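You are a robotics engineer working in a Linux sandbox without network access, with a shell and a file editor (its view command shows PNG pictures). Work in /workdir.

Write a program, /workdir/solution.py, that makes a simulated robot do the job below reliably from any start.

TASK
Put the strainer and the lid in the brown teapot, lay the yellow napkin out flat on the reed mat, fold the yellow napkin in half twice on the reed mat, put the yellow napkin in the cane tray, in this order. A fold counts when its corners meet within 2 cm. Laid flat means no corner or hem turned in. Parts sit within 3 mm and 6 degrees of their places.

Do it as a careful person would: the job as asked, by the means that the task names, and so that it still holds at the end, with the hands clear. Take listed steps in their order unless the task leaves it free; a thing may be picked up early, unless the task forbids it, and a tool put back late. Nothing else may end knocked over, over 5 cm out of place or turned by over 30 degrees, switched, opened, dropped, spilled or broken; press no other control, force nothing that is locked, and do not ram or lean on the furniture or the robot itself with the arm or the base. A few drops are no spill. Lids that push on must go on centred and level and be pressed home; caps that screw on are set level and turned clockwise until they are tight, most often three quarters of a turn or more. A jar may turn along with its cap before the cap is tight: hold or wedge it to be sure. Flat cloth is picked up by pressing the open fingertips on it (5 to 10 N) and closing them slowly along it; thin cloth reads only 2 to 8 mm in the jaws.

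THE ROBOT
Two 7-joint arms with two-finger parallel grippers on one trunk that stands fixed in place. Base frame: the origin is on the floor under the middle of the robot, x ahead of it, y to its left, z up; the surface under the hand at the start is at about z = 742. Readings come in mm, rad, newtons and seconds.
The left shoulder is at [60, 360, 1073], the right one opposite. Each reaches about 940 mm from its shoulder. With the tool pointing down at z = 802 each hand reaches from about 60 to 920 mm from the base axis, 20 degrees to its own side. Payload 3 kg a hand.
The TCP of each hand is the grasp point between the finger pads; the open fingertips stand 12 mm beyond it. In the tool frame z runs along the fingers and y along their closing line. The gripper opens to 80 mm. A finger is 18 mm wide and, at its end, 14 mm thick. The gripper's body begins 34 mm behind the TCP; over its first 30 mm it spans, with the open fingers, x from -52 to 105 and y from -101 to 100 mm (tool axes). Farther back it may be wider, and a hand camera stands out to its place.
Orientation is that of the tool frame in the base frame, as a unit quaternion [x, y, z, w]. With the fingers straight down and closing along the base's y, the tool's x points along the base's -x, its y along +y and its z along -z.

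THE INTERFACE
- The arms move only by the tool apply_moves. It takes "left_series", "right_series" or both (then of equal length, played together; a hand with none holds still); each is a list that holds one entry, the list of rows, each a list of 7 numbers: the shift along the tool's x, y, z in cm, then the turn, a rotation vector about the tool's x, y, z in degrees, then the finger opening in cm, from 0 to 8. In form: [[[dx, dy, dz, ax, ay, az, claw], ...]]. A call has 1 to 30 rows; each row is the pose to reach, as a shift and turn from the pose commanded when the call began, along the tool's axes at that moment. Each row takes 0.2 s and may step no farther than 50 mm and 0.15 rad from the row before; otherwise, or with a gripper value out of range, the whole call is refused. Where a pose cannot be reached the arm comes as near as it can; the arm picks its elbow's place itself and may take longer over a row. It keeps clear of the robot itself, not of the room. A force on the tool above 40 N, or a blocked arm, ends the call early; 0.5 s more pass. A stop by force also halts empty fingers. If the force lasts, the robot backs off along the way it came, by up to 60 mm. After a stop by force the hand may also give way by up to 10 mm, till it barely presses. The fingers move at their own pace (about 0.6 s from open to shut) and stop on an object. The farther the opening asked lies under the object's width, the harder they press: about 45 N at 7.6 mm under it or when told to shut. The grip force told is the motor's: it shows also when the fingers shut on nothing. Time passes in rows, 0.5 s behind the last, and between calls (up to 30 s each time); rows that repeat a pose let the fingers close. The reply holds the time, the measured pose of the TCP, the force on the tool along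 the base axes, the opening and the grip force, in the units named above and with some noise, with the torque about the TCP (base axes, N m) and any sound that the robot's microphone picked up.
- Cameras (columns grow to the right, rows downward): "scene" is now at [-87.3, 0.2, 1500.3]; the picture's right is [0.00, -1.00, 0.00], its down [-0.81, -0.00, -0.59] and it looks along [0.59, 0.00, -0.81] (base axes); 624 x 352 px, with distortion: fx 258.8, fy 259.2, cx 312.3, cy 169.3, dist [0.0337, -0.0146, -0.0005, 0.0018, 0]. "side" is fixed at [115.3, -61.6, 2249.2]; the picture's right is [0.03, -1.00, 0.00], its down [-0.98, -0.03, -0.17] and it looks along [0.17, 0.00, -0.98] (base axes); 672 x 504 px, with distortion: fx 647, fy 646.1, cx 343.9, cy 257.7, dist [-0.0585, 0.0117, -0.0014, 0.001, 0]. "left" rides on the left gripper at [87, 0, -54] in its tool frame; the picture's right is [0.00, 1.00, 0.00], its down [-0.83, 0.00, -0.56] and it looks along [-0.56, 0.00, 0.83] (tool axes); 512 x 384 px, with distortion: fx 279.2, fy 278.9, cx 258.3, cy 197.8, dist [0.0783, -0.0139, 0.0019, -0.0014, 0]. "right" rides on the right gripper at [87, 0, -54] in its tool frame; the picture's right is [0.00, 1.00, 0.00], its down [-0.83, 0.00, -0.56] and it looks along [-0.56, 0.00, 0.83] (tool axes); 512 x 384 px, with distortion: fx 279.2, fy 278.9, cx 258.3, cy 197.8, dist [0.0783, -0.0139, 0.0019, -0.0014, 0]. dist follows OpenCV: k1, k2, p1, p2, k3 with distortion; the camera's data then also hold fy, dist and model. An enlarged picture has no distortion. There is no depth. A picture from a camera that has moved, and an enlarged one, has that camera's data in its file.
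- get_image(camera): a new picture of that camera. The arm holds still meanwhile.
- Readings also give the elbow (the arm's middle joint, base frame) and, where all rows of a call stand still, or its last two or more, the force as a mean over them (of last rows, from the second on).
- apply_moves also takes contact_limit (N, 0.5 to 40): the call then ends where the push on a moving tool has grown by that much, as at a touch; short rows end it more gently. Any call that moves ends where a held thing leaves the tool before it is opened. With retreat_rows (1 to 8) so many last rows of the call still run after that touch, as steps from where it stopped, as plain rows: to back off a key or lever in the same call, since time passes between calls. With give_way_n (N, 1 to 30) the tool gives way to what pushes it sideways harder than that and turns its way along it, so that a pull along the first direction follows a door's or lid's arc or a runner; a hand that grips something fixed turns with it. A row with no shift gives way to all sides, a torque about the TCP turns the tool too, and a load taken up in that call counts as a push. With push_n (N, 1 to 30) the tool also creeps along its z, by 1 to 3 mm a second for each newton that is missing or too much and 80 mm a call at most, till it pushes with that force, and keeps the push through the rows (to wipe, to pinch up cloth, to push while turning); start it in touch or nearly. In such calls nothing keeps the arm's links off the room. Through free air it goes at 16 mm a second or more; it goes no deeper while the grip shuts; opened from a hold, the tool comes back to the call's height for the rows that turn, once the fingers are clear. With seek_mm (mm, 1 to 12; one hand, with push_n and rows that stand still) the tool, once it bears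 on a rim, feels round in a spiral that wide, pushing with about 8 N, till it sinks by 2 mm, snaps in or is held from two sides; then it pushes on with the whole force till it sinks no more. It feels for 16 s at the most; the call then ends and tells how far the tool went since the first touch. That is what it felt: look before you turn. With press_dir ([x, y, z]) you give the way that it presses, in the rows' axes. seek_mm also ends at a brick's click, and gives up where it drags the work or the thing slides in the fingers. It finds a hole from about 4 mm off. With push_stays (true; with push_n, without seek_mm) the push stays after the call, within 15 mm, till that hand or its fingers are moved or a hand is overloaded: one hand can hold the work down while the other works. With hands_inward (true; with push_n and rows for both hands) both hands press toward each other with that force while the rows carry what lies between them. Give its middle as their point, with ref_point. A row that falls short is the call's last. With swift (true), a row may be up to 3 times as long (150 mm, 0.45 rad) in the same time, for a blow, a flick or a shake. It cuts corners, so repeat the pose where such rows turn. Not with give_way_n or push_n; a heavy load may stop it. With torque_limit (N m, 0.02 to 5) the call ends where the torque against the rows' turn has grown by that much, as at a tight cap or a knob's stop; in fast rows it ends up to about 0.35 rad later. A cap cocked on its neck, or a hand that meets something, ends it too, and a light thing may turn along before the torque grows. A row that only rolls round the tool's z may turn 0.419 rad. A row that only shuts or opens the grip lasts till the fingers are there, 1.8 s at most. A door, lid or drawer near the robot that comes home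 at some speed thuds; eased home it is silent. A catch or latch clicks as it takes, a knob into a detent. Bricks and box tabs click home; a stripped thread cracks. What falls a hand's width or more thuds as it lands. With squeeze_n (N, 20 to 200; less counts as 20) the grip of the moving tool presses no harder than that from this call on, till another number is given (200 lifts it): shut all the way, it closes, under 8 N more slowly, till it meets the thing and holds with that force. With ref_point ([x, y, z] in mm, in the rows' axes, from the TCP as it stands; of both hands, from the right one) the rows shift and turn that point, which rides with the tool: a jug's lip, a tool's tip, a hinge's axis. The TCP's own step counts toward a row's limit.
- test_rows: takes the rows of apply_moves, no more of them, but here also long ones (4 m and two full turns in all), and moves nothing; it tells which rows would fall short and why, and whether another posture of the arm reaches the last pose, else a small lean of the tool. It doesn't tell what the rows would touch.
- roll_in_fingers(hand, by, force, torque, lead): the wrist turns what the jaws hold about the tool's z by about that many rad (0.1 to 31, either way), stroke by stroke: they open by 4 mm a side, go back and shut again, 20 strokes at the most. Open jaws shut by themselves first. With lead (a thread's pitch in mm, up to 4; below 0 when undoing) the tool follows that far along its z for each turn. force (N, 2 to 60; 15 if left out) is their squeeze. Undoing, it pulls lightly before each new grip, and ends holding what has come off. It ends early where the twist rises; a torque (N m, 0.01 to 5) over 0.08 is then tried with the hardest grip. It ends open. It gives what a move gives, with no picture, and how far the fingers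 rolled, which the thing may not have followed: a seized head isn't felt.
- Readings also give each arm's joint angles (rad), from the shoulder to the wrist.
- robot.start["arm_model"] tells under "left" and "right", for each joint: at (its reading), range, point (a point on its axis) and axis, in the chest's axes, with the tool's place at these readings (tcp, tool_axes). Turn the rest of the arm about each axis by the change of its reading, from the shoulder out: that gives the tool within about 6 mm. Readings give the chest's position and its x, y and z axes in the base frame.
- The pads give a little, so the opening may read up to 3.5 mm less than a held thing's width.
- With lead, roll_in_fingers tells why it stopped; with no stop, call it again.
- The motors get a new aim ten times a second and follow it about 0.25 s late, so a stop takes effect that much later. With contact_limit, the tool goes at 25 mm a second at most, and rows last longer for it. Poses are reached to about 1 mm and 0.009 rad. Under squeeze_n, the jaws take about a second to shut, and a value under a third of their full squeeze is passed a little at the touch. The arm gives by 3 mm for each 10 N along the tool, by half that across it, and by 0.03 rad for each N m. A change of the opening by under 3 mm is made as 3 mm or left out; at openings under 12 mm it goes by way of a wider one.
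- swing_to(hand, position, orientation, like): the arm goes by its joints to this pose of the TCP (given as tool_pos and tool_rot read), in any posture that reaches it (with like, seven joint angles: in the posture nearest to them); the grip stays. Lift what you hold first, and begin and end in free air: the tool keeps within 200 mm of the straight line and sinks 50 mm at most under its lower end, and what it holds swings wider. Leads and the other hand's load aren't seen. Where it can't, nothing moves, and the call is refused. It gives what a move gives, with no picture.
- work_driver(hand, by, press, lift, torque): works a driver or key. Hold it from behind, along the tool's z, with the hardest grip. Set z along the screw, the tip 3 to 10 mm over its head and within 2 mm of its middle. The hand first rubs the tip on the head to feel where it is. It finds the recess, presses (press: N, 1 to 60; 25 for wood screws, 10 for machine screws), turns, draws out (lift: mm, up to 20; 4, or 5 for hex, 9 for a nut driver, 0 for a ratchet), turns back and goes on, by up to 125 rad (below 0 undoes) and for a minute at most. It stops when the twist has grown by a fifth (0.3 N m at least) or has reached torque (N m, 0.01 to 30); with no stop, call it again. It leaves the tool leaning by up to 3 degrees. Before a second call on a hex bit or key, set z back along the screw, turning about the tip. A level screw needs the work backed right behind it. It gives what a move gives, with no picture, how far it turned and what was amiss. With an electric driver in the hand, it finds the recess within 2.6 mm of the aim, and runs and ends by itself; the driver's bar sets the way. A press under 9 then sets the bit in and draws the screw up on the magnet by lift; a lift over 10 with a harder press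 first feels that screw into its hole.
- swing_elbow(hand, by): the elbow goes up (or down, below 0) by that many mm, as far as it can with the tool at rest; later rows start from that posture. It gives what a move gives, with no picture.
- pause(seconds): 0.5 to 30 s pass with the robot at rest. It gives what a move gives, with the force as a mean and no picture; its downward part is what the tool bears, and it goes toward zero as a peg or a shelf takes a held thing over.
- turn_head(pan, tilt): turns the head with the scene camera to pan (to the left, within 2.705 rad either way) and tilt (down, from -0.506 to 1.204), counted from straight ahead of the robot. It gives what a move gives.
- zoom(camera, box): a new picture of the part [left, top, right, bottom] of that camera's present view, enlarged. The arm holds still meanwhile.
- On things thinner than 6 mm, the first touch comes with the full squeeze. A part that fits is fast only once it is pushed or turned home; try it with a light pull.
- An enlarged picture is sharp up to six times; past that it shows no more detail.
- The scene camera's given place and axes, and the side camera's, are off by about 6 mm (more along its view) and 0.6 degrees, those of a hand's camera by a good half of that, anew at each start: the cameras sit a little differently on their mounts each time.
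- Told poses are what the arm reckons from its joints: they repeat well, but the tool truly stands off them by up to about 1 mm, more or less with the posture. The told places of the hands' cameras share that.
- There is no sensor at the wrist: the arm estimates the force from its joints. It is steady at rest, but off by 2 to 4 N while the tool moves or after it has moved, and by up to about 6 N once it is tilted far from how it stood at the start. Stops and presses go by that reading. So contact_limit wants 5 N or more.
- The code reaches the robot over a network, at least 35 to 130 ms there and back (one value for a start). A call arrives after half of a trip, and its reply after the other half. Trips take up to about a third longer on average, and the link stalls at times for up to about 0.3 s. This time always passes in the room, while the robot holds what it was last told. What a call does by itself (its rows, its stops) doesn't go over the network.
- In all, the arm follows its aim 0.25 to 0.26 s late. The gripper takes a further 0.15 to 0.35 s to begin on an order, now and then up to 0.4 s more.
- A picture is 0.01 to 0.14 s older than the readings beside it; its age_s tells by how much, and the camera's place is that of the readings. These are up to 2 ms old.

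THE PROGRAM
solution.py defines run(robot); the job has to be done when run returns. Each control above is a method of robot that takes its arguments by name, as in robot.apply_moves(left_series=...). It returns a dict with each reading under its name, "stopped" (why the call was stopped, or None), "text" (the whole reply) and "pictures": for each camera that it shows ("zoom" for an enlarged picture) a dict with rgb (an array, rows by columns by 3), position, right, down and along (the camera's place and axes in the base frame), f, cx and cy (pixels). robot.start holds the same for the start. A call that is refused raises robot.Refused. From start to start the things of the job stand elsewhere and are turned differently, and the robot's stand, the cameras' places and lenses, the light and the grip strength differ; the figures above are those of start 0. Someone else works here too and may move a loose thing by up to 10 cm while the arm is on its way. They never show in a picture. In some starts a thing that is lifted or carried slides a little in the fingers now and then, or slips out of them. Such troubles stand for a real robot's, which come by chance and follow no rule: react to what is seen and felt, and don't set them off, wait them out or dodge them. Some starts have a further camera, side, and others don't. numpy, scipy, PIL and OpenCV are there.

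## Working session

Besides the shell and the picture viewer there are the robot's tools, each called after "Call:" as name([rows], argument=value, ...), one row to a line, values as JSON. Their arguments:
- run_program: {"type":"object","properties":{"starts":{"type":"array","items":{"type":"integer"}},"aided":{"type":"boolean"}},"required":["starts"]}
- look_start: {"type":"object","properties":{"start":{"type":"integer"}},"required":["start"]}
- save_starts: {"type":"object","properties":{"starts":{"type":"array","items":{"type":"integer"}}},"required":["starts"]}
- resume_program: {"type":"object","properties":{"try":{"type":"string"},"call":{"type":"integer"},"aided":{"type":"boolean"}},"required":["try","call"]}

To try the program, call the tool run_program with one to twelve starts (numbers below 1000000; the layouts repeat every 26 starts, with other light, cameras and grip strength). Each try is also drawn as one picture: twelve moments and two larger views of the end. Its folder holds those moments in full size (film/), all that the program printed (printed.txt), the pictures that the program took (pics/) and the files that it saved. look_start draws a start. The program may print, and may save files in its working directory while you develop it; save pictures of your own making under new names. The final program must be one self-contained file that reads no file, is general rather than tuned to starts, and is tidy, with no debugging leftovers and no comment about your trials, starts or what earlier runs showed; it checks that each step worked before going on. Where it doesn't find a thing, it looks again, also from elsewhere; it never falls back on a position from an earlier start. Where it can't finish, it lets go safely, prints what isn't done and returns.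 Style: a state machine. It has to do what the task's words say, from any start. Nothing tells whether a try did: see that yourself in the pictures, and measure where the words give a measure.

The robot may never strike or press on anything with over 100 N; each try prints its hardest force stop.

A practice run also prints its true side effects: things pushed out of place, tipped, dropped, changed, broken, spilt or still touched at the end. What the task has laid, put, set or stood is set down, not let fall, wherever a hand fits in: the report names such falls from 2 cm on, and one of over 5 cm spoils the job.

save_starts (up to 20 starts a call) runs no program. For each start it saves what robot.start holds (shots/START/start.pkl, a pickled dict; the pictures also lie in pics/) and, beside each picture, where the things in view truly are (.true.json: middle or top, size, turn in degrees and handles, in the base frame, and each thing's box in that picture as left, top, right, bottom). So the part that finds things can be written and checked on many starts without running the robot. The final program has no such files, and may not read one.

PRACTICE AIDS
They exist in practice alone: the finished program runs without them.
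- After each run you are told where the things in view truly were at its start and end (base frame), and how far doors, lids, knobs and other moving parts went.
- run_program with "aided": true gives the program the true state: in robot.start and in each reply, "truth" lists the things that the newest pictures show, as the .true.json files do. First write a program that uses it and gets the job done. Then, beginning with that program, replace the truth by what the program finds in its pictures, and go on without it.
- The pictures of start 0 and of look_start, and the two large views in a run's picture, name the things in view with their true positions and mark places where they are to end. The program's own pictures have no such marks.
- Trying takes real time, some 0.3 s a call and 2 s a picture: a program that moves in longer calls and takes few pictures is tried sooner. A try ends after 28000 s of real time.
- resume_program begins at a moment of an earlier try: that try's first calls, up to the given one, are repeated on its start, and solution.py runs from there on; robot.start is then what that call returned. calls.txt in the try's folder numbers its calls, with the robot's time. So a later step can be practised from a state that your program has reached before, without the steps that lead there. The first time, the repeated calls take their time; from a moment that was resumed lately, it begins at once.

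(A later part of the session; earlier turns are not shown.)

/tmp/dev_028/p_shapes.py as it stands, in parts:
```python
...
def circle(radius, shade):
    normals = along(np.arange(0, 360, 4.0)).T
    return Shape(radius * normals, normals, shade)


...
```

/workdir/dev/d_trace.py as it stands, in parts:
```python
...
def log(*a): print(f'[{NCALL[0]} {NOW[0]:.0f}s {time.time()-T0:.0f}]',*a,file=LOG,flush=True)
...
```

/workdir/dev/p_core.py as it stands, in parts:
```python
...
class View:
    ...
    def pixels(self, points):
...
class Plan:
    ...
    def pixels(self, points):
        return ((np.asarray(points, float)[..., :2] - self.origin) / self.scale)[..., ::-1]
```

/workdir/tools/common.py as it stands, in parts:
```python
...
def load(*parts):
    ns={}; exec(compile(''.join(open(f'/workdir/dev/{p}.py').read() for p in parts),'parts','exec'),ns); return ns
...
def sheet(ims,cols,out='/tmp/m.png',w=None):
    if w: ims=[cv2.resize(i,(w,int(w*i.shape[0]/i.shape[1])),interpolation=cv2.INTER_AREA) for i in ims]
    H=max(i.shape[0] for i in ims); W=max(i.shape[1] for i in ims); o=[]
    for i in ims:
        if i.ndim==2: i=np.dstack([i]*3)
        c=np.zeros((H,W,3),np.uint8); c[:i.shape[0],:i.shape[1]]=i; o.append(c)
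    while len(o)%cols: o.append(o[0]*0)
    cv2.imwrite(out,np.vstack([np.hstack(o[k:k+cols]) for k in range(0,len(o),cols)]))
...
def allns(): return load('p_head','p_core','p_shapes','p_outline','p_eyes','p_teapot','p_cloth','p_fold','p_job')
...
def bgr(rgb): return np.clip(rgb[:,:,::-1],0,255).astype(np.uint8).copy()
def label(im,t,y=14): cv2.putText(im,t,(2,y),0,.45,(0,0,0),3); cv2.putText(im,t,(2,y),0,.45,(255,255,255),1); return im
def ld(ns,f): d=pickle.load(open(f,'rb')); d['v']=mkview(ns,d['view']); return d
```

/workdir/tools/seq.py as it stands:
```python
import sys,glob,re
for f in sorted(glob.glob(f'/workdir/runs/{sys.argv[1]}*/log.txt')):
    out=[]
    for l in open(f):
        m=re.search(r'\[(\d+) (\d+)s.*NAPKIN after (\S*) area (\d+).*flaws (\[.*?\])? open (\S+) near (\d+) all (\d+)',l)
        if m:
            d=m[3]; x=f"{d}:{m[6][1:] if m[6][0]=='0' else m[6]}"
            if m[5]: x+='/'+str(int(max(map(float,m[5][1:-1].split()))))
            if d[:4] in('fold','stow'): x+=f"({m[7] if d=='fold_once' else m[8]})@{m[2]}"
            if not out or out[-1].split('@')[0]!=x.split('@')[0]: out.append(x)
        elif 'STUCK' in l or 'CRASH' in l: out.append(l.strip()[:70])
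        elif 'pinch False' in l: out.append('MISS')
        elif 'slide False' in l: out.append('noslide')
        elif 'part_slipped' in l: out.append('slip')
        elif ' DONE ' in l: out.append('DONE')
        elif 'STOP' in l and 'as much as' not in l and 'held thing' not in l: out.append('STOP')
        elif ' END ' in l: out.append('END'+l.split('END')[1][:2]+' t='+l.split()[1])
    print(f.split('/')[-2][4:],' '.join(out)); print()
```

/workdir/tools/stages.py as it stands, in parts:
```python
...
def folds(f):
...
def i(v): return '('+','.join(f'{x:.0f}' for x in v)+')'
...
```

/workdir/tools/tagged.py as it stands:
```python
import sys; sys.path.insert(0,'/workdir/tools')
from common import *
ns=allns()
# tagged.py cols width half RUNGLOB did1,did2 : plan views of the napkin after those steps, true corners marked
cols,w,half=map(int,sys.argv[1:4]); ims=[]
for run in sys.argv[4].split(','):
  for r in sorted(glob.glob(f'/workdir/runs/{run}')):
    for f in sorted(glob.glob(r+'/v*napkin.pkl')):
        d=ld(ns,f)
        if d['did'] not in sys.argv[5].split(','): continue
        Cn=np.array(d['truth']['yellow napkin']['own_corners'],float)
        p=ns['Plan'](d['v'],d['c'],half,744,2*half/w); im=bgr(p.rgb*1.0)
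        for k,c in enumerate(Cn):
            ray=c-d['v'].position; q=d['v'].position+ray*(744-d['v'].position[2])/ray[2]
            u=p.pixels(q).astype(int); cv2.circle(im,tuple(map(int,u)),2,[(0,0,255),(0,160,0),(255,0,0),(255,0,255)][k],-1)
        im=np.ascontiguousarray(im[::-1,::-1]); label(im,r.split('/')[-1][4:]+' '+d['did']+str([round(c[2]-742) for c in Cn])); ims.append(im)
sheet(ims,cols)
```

View /tmp/m.png

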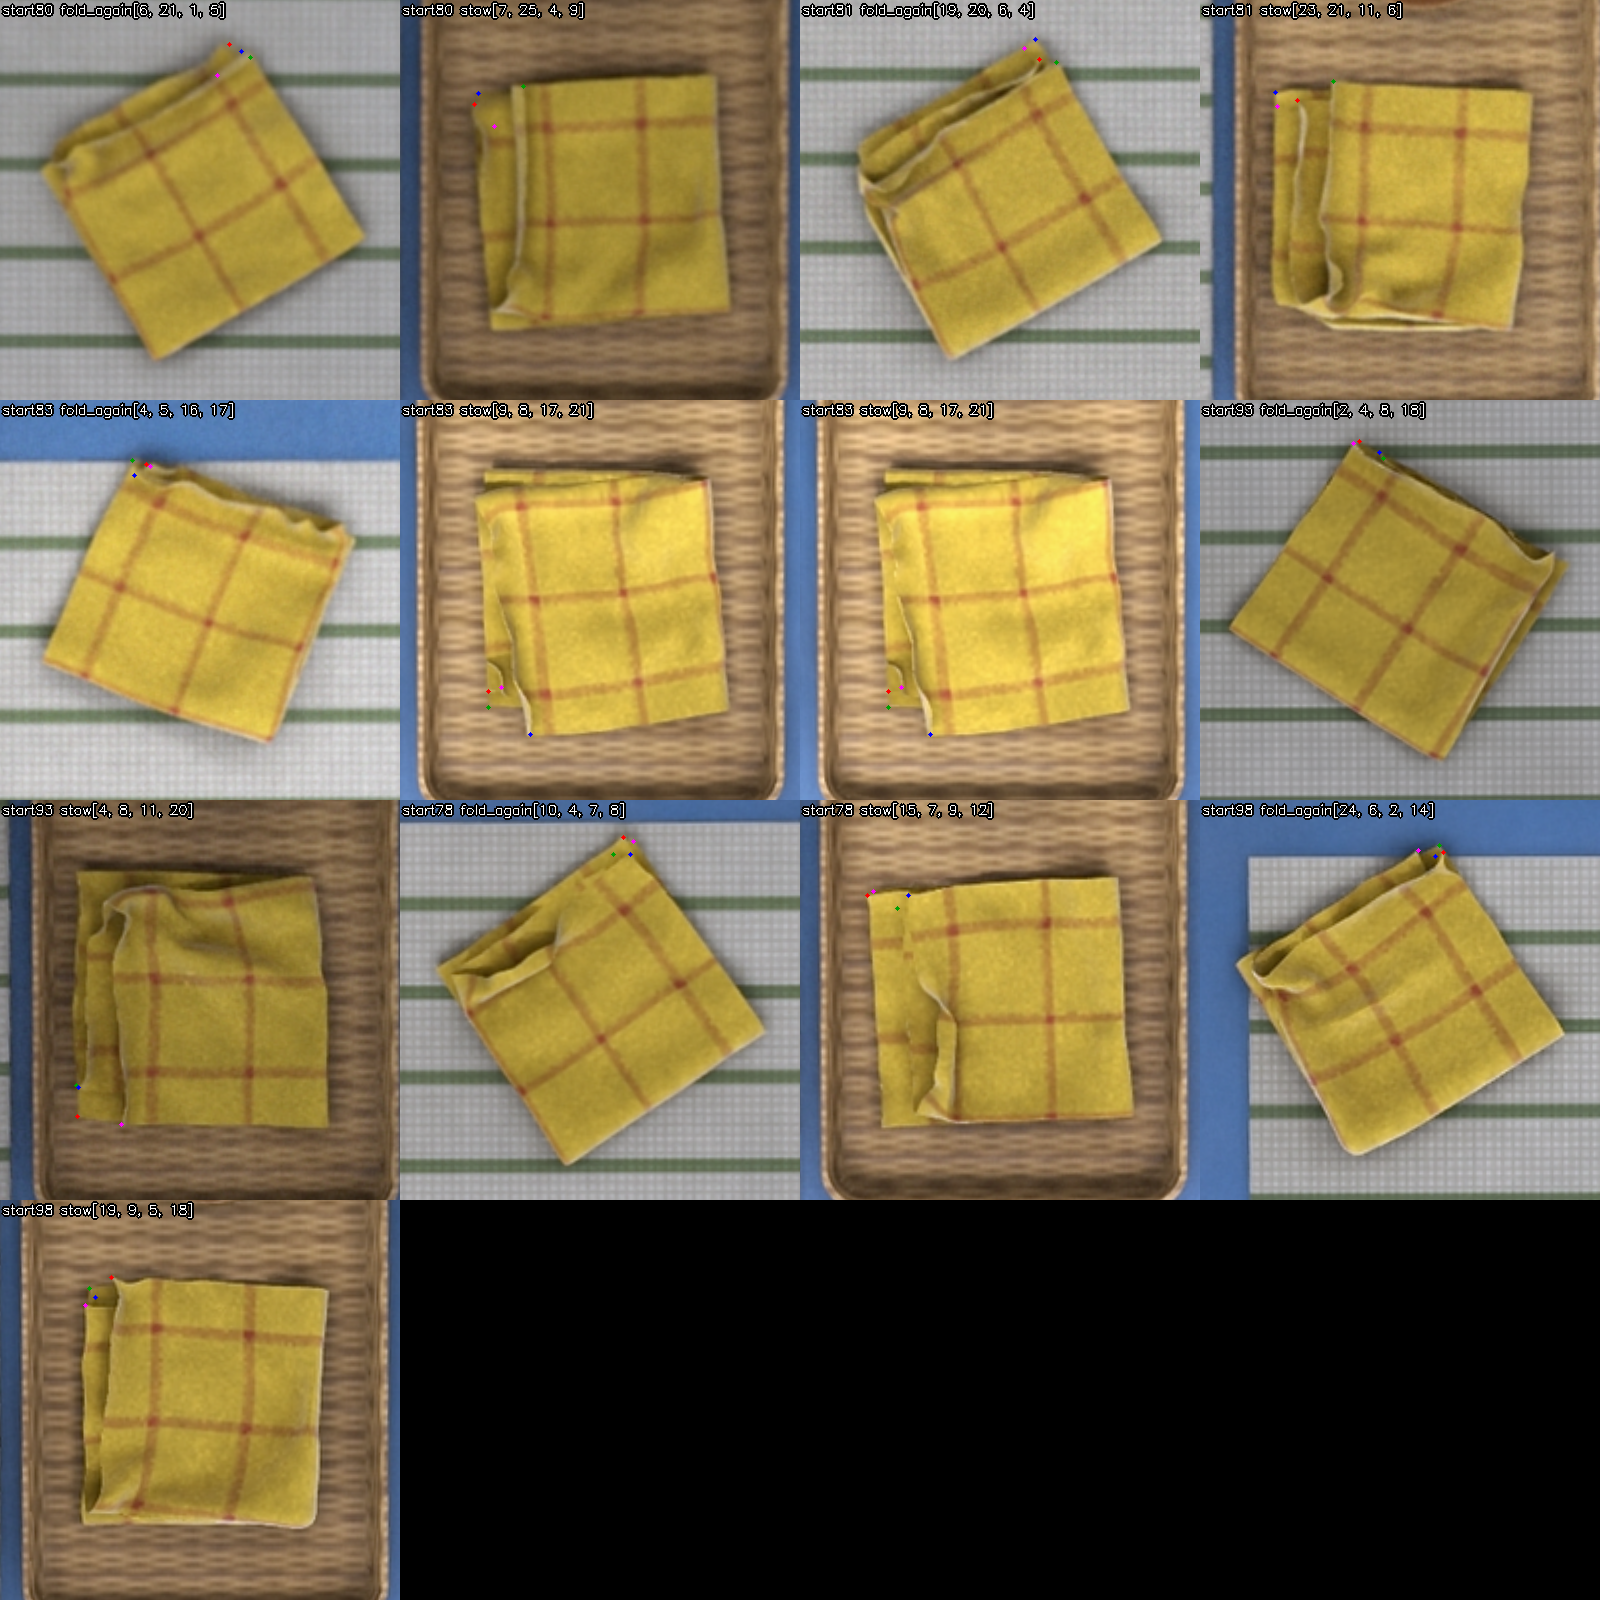

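```bash
cd /workdir; ls /tmp/dev_028 dev_old | head -40; sed -n 1,140p /tmp/dev_028/p_fold.py
```

```text
/tmp/dev_028:
base0.py
d_draw.py
d_job.py
d_log.py
d_resume.py
d_trace.py
e1.py
e2.py
e3.py
e4.py
e5.py
e6.py
p_cloth.py
p_core.py
p_eyes.py
p_fold.py
p_head.py
p_job.py
p_outline.py
p_shapes.py
p_teapot.py
queue.txt
t1.py
x1.py
x2.py
x3.py
x4.py
x5.py
x_again.py
x_exp.py
x_film.py
x_lab.py
x_until.py

dev_old:
base0.py
d_draw.py
d_job.py
d_log.py


# ---------------------------------------------------------------- folding and stowing the napkin

# While the hanging halves are laid: mm drawn along, and the height over that at which their ends touch.
DRAW_OUT = ((0, 25), (40, 12), (130, -6), (190, -28), (235, -62))
DRAW_LENGTH = 275.0
FIRM = 4.0                # mm that the fingertips are aimed under the mat's top, so that both bear on the cloth
PLEAT = 34.0              # opening from which a crease is gathered; wider ones give a blunt pleat
SCOOP = 22.0              # mm of the packet's edge that are taken between the fingers


class FoldStates(ClothWork):
    """Each fold is pinched up along its crease, so that the halves hang together, and drawn out flat."""

    def crease(self, quad, inset, tilt):
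        """The hands at the middles of the quad's right side (its first) and left side (its third)."""
        middles = quad[2:].mean(0), quad[:2].mean(0)
        leftward = unit(middles[0] - middles[1])
        left, right = (middle + (self.napkin.nearest(middle) - middle) @ leftward * leftward for middle in middles)
        return Pair((left + right) / 2, heading(leftward), dist(left, right) - 2 * inset, tilt)

    def fold_stops(self, pair, angle, sign, place):
        """The stops down to the crease, those from there to where it is laid, and those away from it."""
        drop = NAPKIN / 2 - PLEAT / 2 + 2
        direction = -sign * across(along(angle))
        end = pair._replace(middle=place + direction * (drop - NAPKIN / 4), angle=angle)
        start = end.middle - DRAW_LENGTH * direction
        over = [self.pair_stop(p, drop + 25, step=30) for p in self.pair_way(pair, start, angle, 7)]
        over += 4 * over[-1:] + [self.pair_stop(end._replace(middle=start + s * direction), drop + z, step=28) for s, z in DRAW_OUT]
        over += [self.pair_stop(end._replace(middle=end.middle - 13 * direction), 25, step=22), self.pair_stop(end, 8, step=12)]
        away = [self.pair_stop(end, 8, 24.0)] * 2 + [self.pair_stop(end, 70, 24.0, 20)]
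        return self.pair_approach(pair, PLEAT), over, away, direction

    def awkwardness(self, stops):
        """How near the stops come to the limits of the arms or to the teapot."""
        cost = 0.0
        for stop in stops:
            for hand, (position, rotation, *_) in stop.items():
                spare = self.arms.spare(hand, position, rotation)
                cost += max(40 - spare, 0) + 0.4 * max(spare - 290, 0) + 200 * (1 - abs(rotation[2, 2]))
                cost += 5 * max(165 - dist(position[:2], self.table.pot), 0)
        return cost / len(stops)

    def places_on_mat(self, half):
        """Middles at which a thing that reaches this far along x and y lies well within the mat."""
        room = np.minimum(MAT_HALF - 14 - np.asarray(half), 70)
        return [self.table.mat + room * (x, y) for x in (-1, 0, 1) for y in (-0.3, 0.4, 1)]

    def fold(self, options):
        """Folds by the first of the options that the arms can do. True once the fold is laid."""
        arms = self.arms
        for pair, angle, sign, place in options:
            down, over, away, direction = self.fold_stops(pair, angle, sign, place)
            if self.possible(self.joined(down + over + away)):
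                break
        else:
            raise Stuck("the arms cannot reach to fold the napkin")
        if not (arms.move(self.joined(down)) and self.gather(pair) and arms.move(self.joined(over))):
            self.put_down(HANDS)
            return False
        arms.move(self.joined(away))
        self.napkin_at, self.crease_side = place, direction
        self.folds += 1
        return True

    def gather(self, pair):
        """Pinches up the crease with both hands. True if both have a sharp pleat."""
        self.arms.move(self.joined([self.pair_stop(pair, -FIRM, claw, 2.5) for claw in (PLEAT, *np.linspace(PLEAT, 0, 7), 0, 0)]))
        self.lift(self.joined([self.pair_stop(pair, 5, step=3)] * 2 + [self.pair_stop(pair, 25, step=8)]), rest=2)
        return all(1 < self.arms.opening(hand) < 40 for hand in HANDS)

    def fold_once(self):
        """The first crease is laid slantwise, so that the arms have room side by side at the second."""
        self.count("folding the napkin", 10)
        pair, self.folds = self.crease(self.quad, 23, 0), 0
        options = [(pair, angle, sign, place) for angle in (35, 145) for sign in (1, -1) for place in self.places_on_mat((162, 144))]
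        options.sort(key=lambda o: self.awkwardness(self.fold_stops(*o)[1][4:])
                     + self.awkwardness([self.pair_stop(Pair(o[3], (o[1] + 90) % 180, 106, 18), 0)]))
        return self.check_fold if self.fold(options[:12]) else self.spread

    def fold_again(self):
        self.count("folding the napkin", 10)
        quad = self.napkin.quad()
        quad = max((np.roll(quad, k, 0) for k in range(4)), key=lambda q: q[1, 0] - q[0, 0] if dist(q[0], q[1]) > 220 else -np.inf)
        pairs = [self.crease(quad, 20, tilt) for tilt in (18, 26)]
        options = [(pair, laid, sign, place) for pair in pairs
                   for laid in (90, pair.angle) for sign in (1, -1) for place in self.places_on_mat((80, 80))]
        options.sort(key=lambda o: self.awkwardness(self.fold_stops(*o)[1][4:]) + 30 * (o[1] != 90))
        self.fold(options[:6] + [o for o in options[6:] if o[0].tilt > 18][:10])
        return self.check_fold

    def lies_folded(self, napkin):
        """True if the outline is the rectangle that the folds so far should leave."""
        _, short, long = napkin.box()
        size = np.linalg.norm([short, long], axis=1)
        return bool((np.abs(size - (NAPKIN / 2, NAPKIN / self.folds)) < 19).all()) and napkin.area > 0.85 * size.prod()

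    def check_fold(self):
        self.napkin = self.see_napkin()
        if not self.lies_folded(self.napkin):
            return self.start_over
        if self.folds == 1:
            return self.fold_again
        self.done("fold the napkin in half twice")
        self.table.find_tray()
        return self.stow

    def start_over(self):
        self.count("folding the napkin afresh", 3)
        self.held, self.stalls, self.widest = [], 0, 0.0
        for what in ("spreading the napkin", "smoothing the napkin", "drawing the napkin taut"):
            del self.tries[what]
        return self.spread

    def stow(self):
        """Takes the packet by its last crease and tows it, its open end trailing, over the rim into the tray."""
        self.count("stowing the napkin", 6)
        arms, table, hand = self.arms, self.table, "right"
        middle, *sides = self.napkin.box()
        side = max(sides, key=lambda s: abs(unit(s) @ self.crease_side))
        outward, direction = unit(side) * np.sign(side @ self.crease_side), along(table.tray_yaw - 90)
        edge = self.napkin.nearest(middle + outward * np.linalg.norm(side) / 2)
        end = table.tray - 50 * along(table.tray_yaw) + (NAPKIN / 4 - SCOOP + 8) * direction
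        swing = wrap(heading(direction) - heading(outward))
        yaw = min((heading(outward) + 90, heading(outward) - 90),
                  key=lambda y: max(abs(arms.roll(hand, edge, y)), abs(arms.roll(hand, end, y + swing))))
        if not self.scoop(hand, edge, outward, yaw):
            return self.check_fold
        knots = np.array([edge - SCOOP * outward, edge + 10 * outward + 30 * direction, end - 290 * direction, end - 230 * direction])
        way = []
        for share in np.linspace(0, 1, 9)[1:]:
            point = at(np.array([1, 3, 3, 1]) * share ** np.arange(4) * (1 - share) ** np.arange(3, -1, -1) @ knots, MAT_Z + FINGERTIP + 40)
            way.append(To(point, arms.leaned(hand, point, tool(yaw + swing * min(1.4 * share, 1))), step=20))
        way += [To(at(end - s * direction, z + FINGERTIP), step=step) for s, z, step in (
            (170, MAT_Z + 62, 20), (90, MAT_Z + 62, 20), (15, TRAY_Z + 28, 18), (0, TRAY_Z + 9, 8))]
        if not arms.move({hand: way}):
            self.put_down([hand])
            return self.check_fold
        arms.move({hand: [To(claw=24.0), To(), To(at(end, TRAY_Z + 50), step=10), To(at(end, SAFE_HEIGHT), step=25)]})
```

```bash
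cd /workdir; grep -h "pinch " runs/034*/log.txt runs/028*/log.txt | sed 's/.*\[\([0-9., ]*\)\]$/\1/' | tr ',' '\n' | awk '{printf "%d\n", $1+0.5}' | sort -n | uniq -c | tr '\n' ';'; echo; cat runs/034_start101/printed.txt; cat dev/x_exp.py | tail -32; python3 - <<'E'
import pickle
d=pickle.load(open('/workdir/runs/034_start101/memo0211_check_stowed.pkl','rb'))
print(d['truth']['yellow napkin']); print(d['truth']['cane tray'])
E
```

```text
      9 0;      1 1;    193 2;     88 3;     10 4;      2 5;      2 6;      1 7;      7 8;      5 9;      7 44;
steps 5 t 414.3
        return {h:t._replace(rotation=R@t.rotation,position=t.position+UP*(c/2+7)*np.sin(np.radians(lean))) for h,t in s.items()}
    a.move(j.joined([S(4,45),S(4,8,14),S(4,-depth,3),S(4,-depth)]))
    log('pressed',hands())
    a.move(j.joined([S(c,-depth,9) for c in np.linspace(4,wide,10)[1:]]+[S(wide,-depth)]*2+[S(wide,45,12)]))
def run(robot):
    j=flat9(robot); a=j.arms
    try:
        C=C4()[:,:2]
        o=np.argsort(C[:,0]); nl,nr=sorted(o[:2],key=lambda k:-C[k,1]); fl,fr=sorted(o[2:],key=lambda k:-C[k,1])
        a.travel({h:j.eyes.parked(h,(0,0)) for h in HANDS})
        src,dst=pr(C[nl],C[nr],0,14),pr(C[fl],C[fr],0,14); d=unit(dst.middle-src.middle); pairs=[(nl,fl),(nr,fr)]
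        scoop2(j,src,d); rel('grip',d,pairs)
        arc(j,src,dst,d,end=4); rel('end',d,pairs);log(cloth())
        sweep(j,dst,d); both(j,'f1free',150); rel('free',d,pairs);log(cloth())
        C=C4()[:,:2]; dst=pr(C[fl],C[fr],0,14)
        flatten2(j,dst,d); both(j,'f1flat',150); rel('flat',d,pairs); log(cloth())
        look(j,'fold1')
        m,short,long=j.napkin.box(); ang=90+wrap(2*(heading(long)-90))/2
        r=j.slide(m,ang,np.array([-70.,10]),30-ang); d2=along(-60); rel('slid',d2,pairs); log(cloth())
        look(j,'slid'); C=C4()[:,:2]; Q=j.napkin.quad()
        far=sorted(Q,key=lambda p:-min(dist(p,c) for c in C))[:2]
        hemA,hemB=(C[fl],C[fr]); crA,crB=sorted(far,key=lambda p:dist(p,hemA))
        if hemA[0]>hemB[0]: hemA,hemB,crA,crB=hemB,hemA,crB,crA
        LR=lambda p,q:(p,q) if p[1]>q[1] else (q,p)
        src,dst=pr(*LR(hemA,crA),18,18),pr(*LR(hemB,crB),18,18); d=unit(dst.middle-src.middle); log(src,dst)
        pairs=[(nl,fl),(nr,fr),(fr,fl),(nr,nl)]; rel('before',d,pairs)
        scoop2(j,src,d,tag='f2'); rel('grip',d,pairs)
        arc(j,src,dst,d,end=6); both(j,'f2end'); rel('end',d,pairs)
        sweep(j,dst,d,end=6); both(j,'f2free',150); rel('free',d,pairs)
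        flatten2(j,dst,d,depth=1.5); both(j,'f2flat',150); rel('flat',d,pairs)
        look(j,'fold2')
    except Exception: log(traceback.format_exc())
{'name': 'yellow napkin', 'centre': [496.0, -516.0, 749.0], 'corners': [[569.0, -442.0, 748.0], [420.0, -442.0, 747.0], [424.0, -591.0, 746.0], [568.0, -590.0, 749.0]], 'top_z': 764.0, 'own_corners': [[568.0, -456.0, 754.0], [569.0, -442.0, 748.0], [565.0, -443.0, 748.0], [558.0, -443.0, 749.0]], 'lies_open': 0.26}
{'name': 'cane tray', 'centre': [547.0, -520.0, 751.0], 'size': [220.0, 360.0, 22.0], 'yaw': -90.0, 'tilt': 0, 'foot_top_z': [740.0, 762.0]}
```

```bash
cd /workdir; python3 - <<'E'
import sys; sys.argv=['','034']; sys.path.insert(0,'tools')
from stages import *
for kind in('fold_once','fold_again'):
  for f in sorted(glob.glob('/workdir/runs/034*/log.txt')):
    for c in folds(f):
        if c['kind']!=kind: continue
        Q=c['Q']; d=(Q[1:3].mean(0)-Q[[0,3]].mean(0)); d/=np.linalg.norm(d); s=np.array([-d[1],d[0]]); M=np.array([[*d,0],[*s,0],[0,0,1]])
        S=c['st']; C0=S['start']['C']; o=np.argsort(C0[:,:2]@d)[2:]; o=sorted(o,key=lambda k:C0[k,:2]@s)
        for b in o: print(f.split('start')[1].split('/')[0].rjust(3),c['var'],'z',int(C0[b,2]-742),*[i((M@(S[k]['C'][b]-C0[b]))[:2]) for k in S if k!='start'])
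E
cat > tools/hand.py <<'E'
import sys; sys.path.insert(0,'/workdir/tools')
from common import *
ns=allns()
cols,w=map(int,sys.argv[1:3]); ims=[]
for g in sys.argv[3:]:
    for f in sorted(glob.glob('/workdir/runs/'+g)):
        d=ld(ns,f); v=d['v']; im=bgr(v.rgb)
        for k,c in enumerate(d['truth']['yellow napkin']['own_corners']):
            u=v.pixels(np.array(c,float)).astype(int); cv2.circle(im,tuple(map(int,u)),4,[(0,0,255),(0,160,0),(255,0,0),(255,0,255)][k],2)
        im=cv2.resize(im,(w,int(w*im.shape[0]/im.shape[1])),interpolation=cv2.INTER_AREA); ims.append(label(im,f.split('start')[1][:-4].replace('fold_','')))
sheet(ims,cols)
E
python3 tools/hand.py 6 320 '034_start8[013]/v*fold_once*.pkl' '034_start9[13]/v*fold_once*.pkl'
```

```text
101 0 z 2 (-0,1) (-0,1) (-0,1) (1,1) (1,1) (1,2) (1,2) (3,3) (3,2) (3,3)
101 0 z 4 (-2,1) (-2,1) (-2,1) (-2,1) (-2,1) (-2,1) (-2,1) (-1,2) (-1,1) (-0,2)
 78 2 z 14 (-2,-0) (-2,-0) (-2,-0) (-2,-0) (-2,-0) (-2,-0) (-2,-0) (-2,1) (-3,-1) (4,-1)
 78 2 z 6 (-3,1) (-3,1) (-3,1) (-3,1) (-3,1) (-3,1) (-2,1) (4,1) (4,1) (3,1)
 80 0 z 1 (-3,-0) (-3,-0) (-3,-0) (-3,-0) (-3,-0) (-3,-0) (-2,-0) (-3,-0) (-2,-2) (-4,-7)
 80 0 z 1 (-2,-0) (-2,-0) (-2,-0) (-2,-0) (-2,-0) (-2,-0) (-2,-1) (1,-2) (2,-2) (35,-8)
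 81 1 z 1 (-1,1) (-1,1) (-1,1) (-1,1) (-1,1) (-1,1) (2,1) (3,1) (3,1) (3,1)
 81 1 z 11 (-2,1) (-2,1) (-2,1) (-2,0) (-2,0) (-2,0) (-2,0) (-2,1) (-1,1) (4,-0)
 83 1 z 3 (-1,1) (-1,1) (-1,1) (-1,1) (-1,1) (-1,1) (14,4) (19,5) (20,1) (22,1)
 83 1 z 5 (-1,1) (-1,1) (-1,1) (-2,1) (-2,1) (-2,1) (-3,2) (1,1) (0,1) (9,-1)
 86 2 z 8 (-3,-6) (-3,-6) (-3,-6) (-1,-5) (-1,-5) (-1,-6) (3,-5) (9,-5) (6,-7) (5,-7)
 86 2 z 1 (-2,-6) (-2,-6) (-2,-6) (-4,-7) (-5,-7) (-5,-7) (-5,-7) (-3,-7) (-3,-7) (33,-11)
 90 0 z 1 (-2,-1) (-2,-1) (-2,-1) (-2,-1) (-2,-1) (-2,-1) (-2,-1) (0,0) (-3,-0) (22,2)
 90 0 z 11 (-2,1) (-2,1) (-2,1) (-2,1) (-2,1) (-2,1) (-2,1) (-1,3) (1,4) (9,5)
 91 1 z 1 (-4,8) (-4,8) (-4,8) (-4,8) (-4,8) (-4,8) (-3,8) (-1,9) (-0,9) (-0,9)
 91 1 z 2 (-8,9) (-9,9) (-9,9) (-9,9) (-9,9) (-9,9) (-9,9) (-7,9) (-7,9) (-6,9)
 93 1 z 1 (1,1) (1,1) (1,1) (1,1) (1,1) (1,1) (1,0) (1,0) (6,1) (5,0)
 93 1 z 1 (0,-1) (0,-1) (0,-1) (0,-1) (0,-1) (0,-1) (9,-4) (12,-4) (9,-5) (22,-7)
 98 0 z 1 (-1,-2) (-1,-2) (-1,-2) (0,-2) (1,-2) (1,-2) (2,-1) (3,-1) (1,-3) (0,-5)
 98 0 z 7 (-2,-2) (-2,-2) (-2,-2) (-3,-3) (-3,-3) (-3,-3) (-3,-3) (-3,-3) (-3,-4) (36,-1)
101 0 z 3 (-2,3) (-2,3) (-2,3) (-2,2) (-2,2) (-2,2) (-2,2) (-2,0) (-3,-1) (1,-3)
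101 0 z 3 (-3,3) (-3,3) (-3,2) (-3,2) (-3,2) (-2,2) (-2,3) (-1,1) (-2,0) (1,-2)
 78 2 z 9 (-1,3) (-1,3) (-1,3) (-1,3) (-1,3) (-1,3) (-1,3) (-0,3) (-2,1) (-3,2)
 78 2 z 14 (-1,2) (-1,2) (-1,2) (-0,1) (-0,1) (-0,1) (-0,-2) (-1,-4) (-3,-5) (-3,-4)
 80 0 z 1 (-3,2) (-3,2) (-3,2) (-3,2) (-3,2) (-3,2) (-3,1) (-2,1) (-1,3) (21,0)
 80 0 z 15 (-2,2) (-2,2) (-2,2) (-2,2) (-2,2) (-2,2) (-2,1) (-1,3) (-2,5) (26,1)
 81 1 z 8 (-4,6) (-4,6) (-4,6) (-3,6) (-3,6) (-3,6) (1,7) (11,5) (8,4) (25,1)
 81 1 z 5 (-4,7) (-4,7) (-4,7) (-4,7) (-3,8) (-3,8) (2,8) (13,8) (10,8) (29,6)
 83 1 z 19 (-3,-3) (-3,-3) (-3,-3) (-3,-3) (-3,-3) (-3,-3) (2,1) (6,7) (3,12) (20,13)
 83 1 z 4 (-1,-3) (-1,-3) (-1,-3) (-1,-3) (-1,-3) (-1,-3) (1,-0) (6,0) (2,0) (17,1)
 86 2 z 1 (-1,3) (-1,3) (-1,3) (-1,3) (-1,3) (-1,3) (-1,4) (2,5) (1,4) (10,4)
 86 2 z 11 (-2,4) (-2,5) (-2,4) (-2,4) (-2,4) (-2,4) (-2,4) (5,5) (5,5) (13,6)
 90 0 z 21 (-1,-3) (-1,-3) (-1,-6) (-2,-6) (-1,-6) (-1,-7) (-1,-9) (0,-13) (-1,-14) (14,-8)
 90 0 z 1 (-1,-3) (-1,-3) (-1,-3) (-1,-3) (-1,-3) (-1,-3) (-1,-3) (-1,-3) (-2,-2) (-1,3)
 93 1 z 8 (-3,-1) (-3,-1) (-3,-1) (-3,-1) (-3,-1) (-3,-1) (0,-2) (8,1) (8,-0) (15,1)
 93 1 z 1 (-3,-1) (-3,-1) (-3,-1) (-3,-1) (-3,-1) (-3,-1) (-4,-0) (3,3) (2,1) (8,4)
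 98 0 z 5 (-4,5) (-4,5) (-4,5) (-4,5) (-4,5) (-4,5) (-3,6) (-1,6) (-1,6) (20,3)
 98 0 z 3 (-5,5) (-5,5) (-5,5) (-5,5) (-5,5) (-5,5) (-5,6) (-1,6) (-1,6) (20,3)
```

View /tmp/m.png

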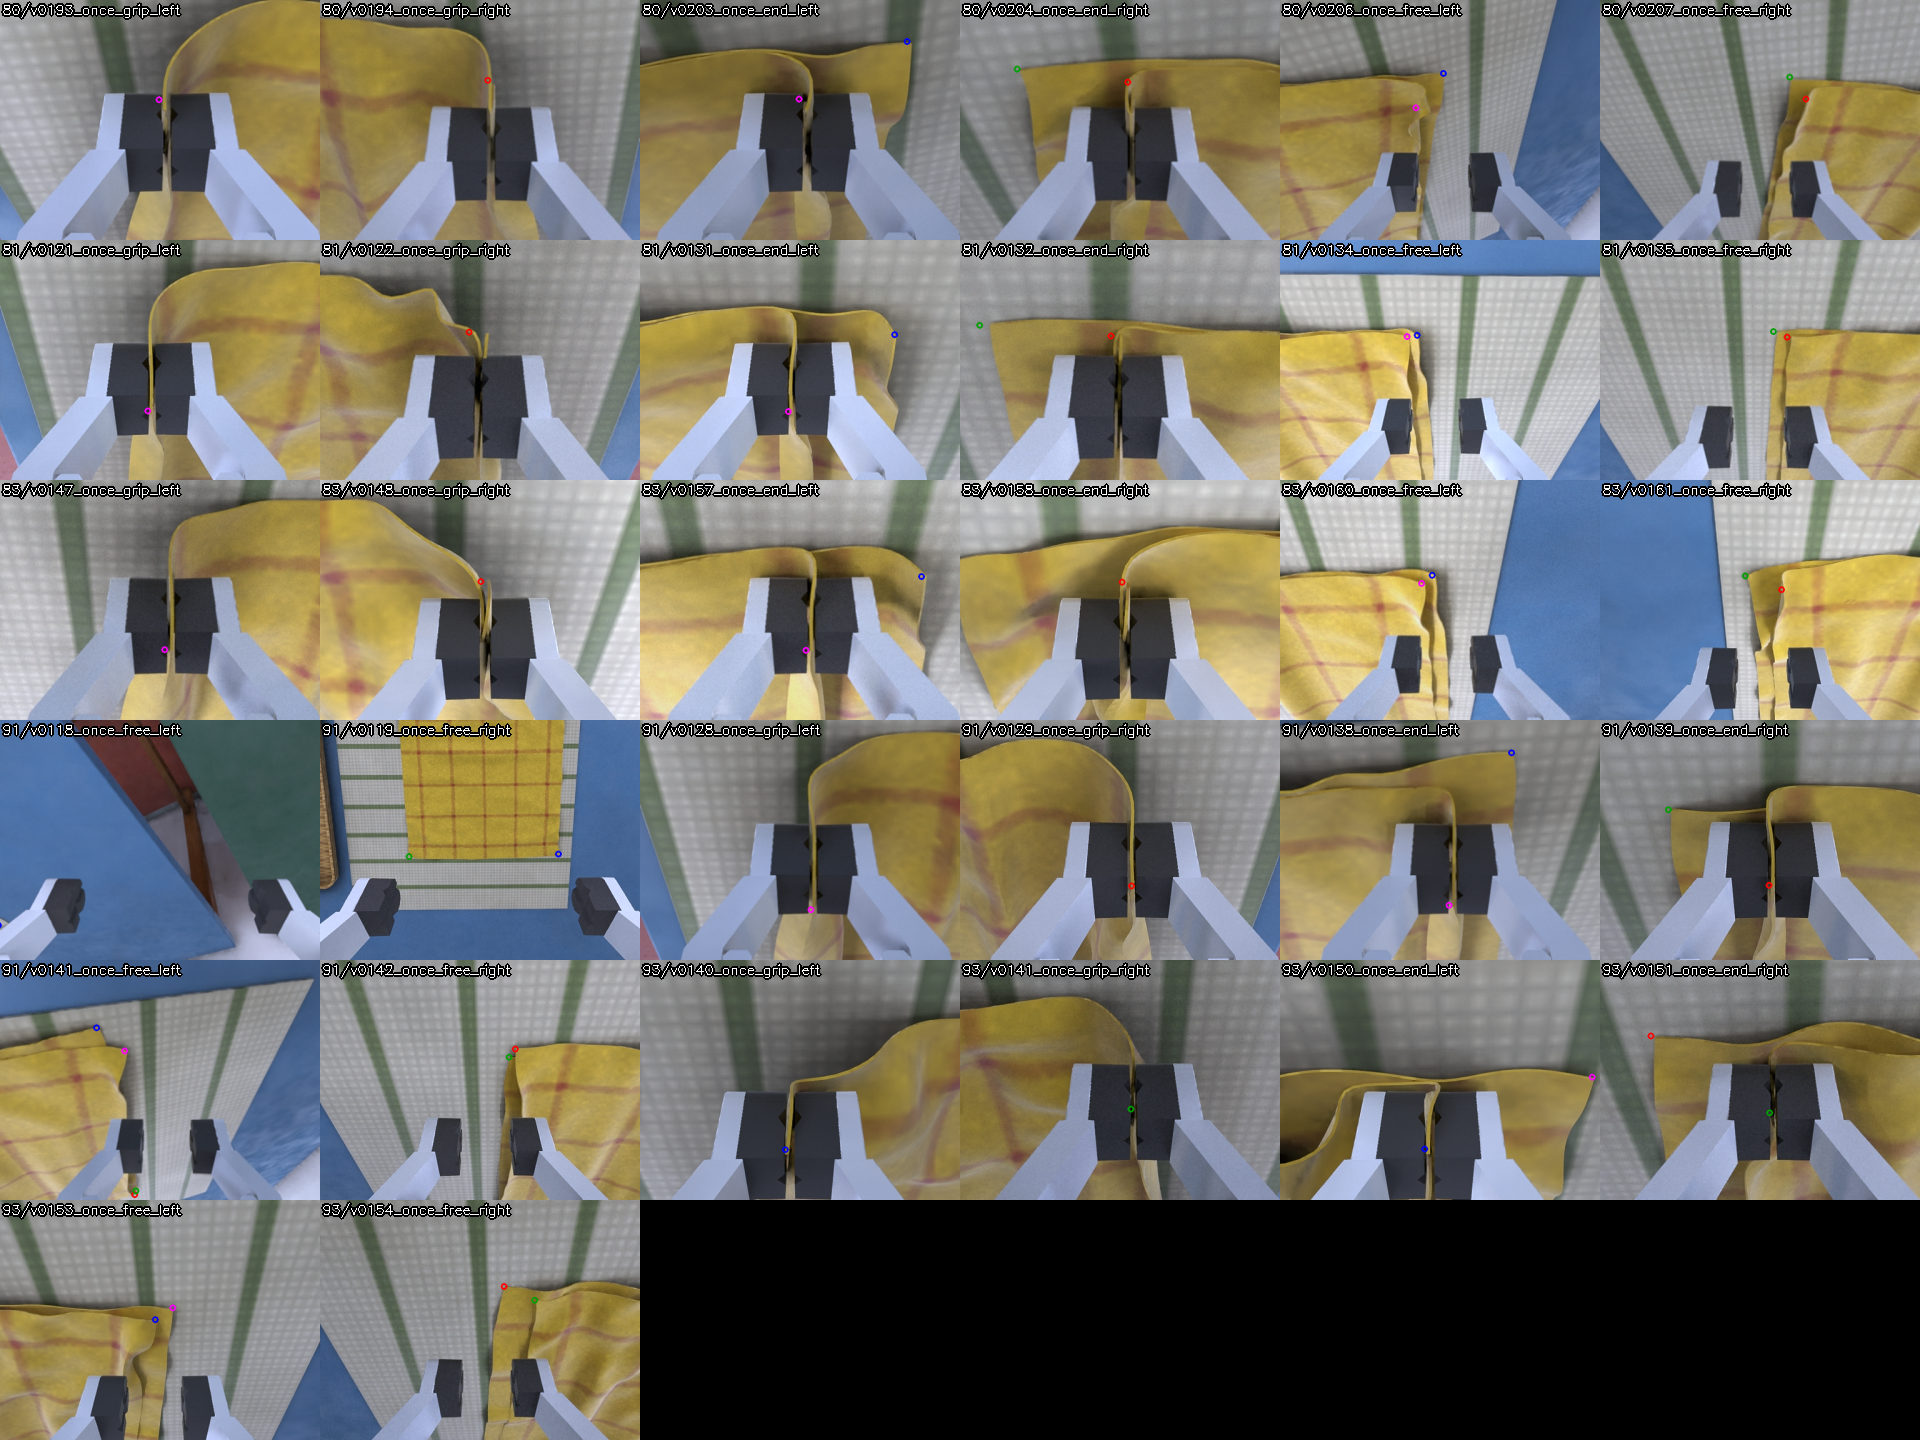

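```bash
cd /workdir; python3 tools/seq.py 028 | grep -o -E "^start[0-9]+|(fold_once|fold_again|stow):[^ ]*" | tr '\n' ' ' | sed 's/start/\nstart/g'; python3 tools/tagged.py 6 320 185 '028_start*' fold_once,fold_again
```

```text
start53 fold_once:.5(20)@264 fold_again:.25(48)@300 stow:.27(27)@332 stow:.27(27)@336 fold_once:.5(23)@470 fold_again:.25(26)@507 stow:.26(25)@537 stow:.26(25)@541 
start55 fold_once:.5(14)@308 fold_again:.3(114)@343 fold_once:.5(6)@634 fold_again:.31(120)@670 
start59 fold_once:.5(15)@314 fold_again:.26(28)@350 stow:.26(23)@385 stow:.26(23)@386 
start61 fold_once:.49(23)@299 fold_again:.25(27)@335 stow:.25(26)@369 stow:.25(26)@371 fold_once:.5(17)@615 fold_again:.34(136)@652 
start63 fold_once:.5(22)@315 fold_again:.33(162)@351 fold_once:.5(6)@553 fold_again:.35(180)@584 
start66 fold_once:.49(36)@394 fold_again:.36(240)@426 
start67 fold_once:.5(11)@318 fold_again:.33(200)@355 
start69 fold_once:.5(12)@355 fold_again:.29(49)@385 
start70 fold_once:.49(17)@322 fold_again:.26(50)@357 
start73 fold_once:.5(17)@532 fold_again:.3(107)@563 
start75 fold_once:.51(23)@308 fold_again:.26(32)@337 stow:.27(25)@369 stow:.27(25)@370 
start77 fold_once:.49(8)@365 fold_again:.33(171)@404 
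```

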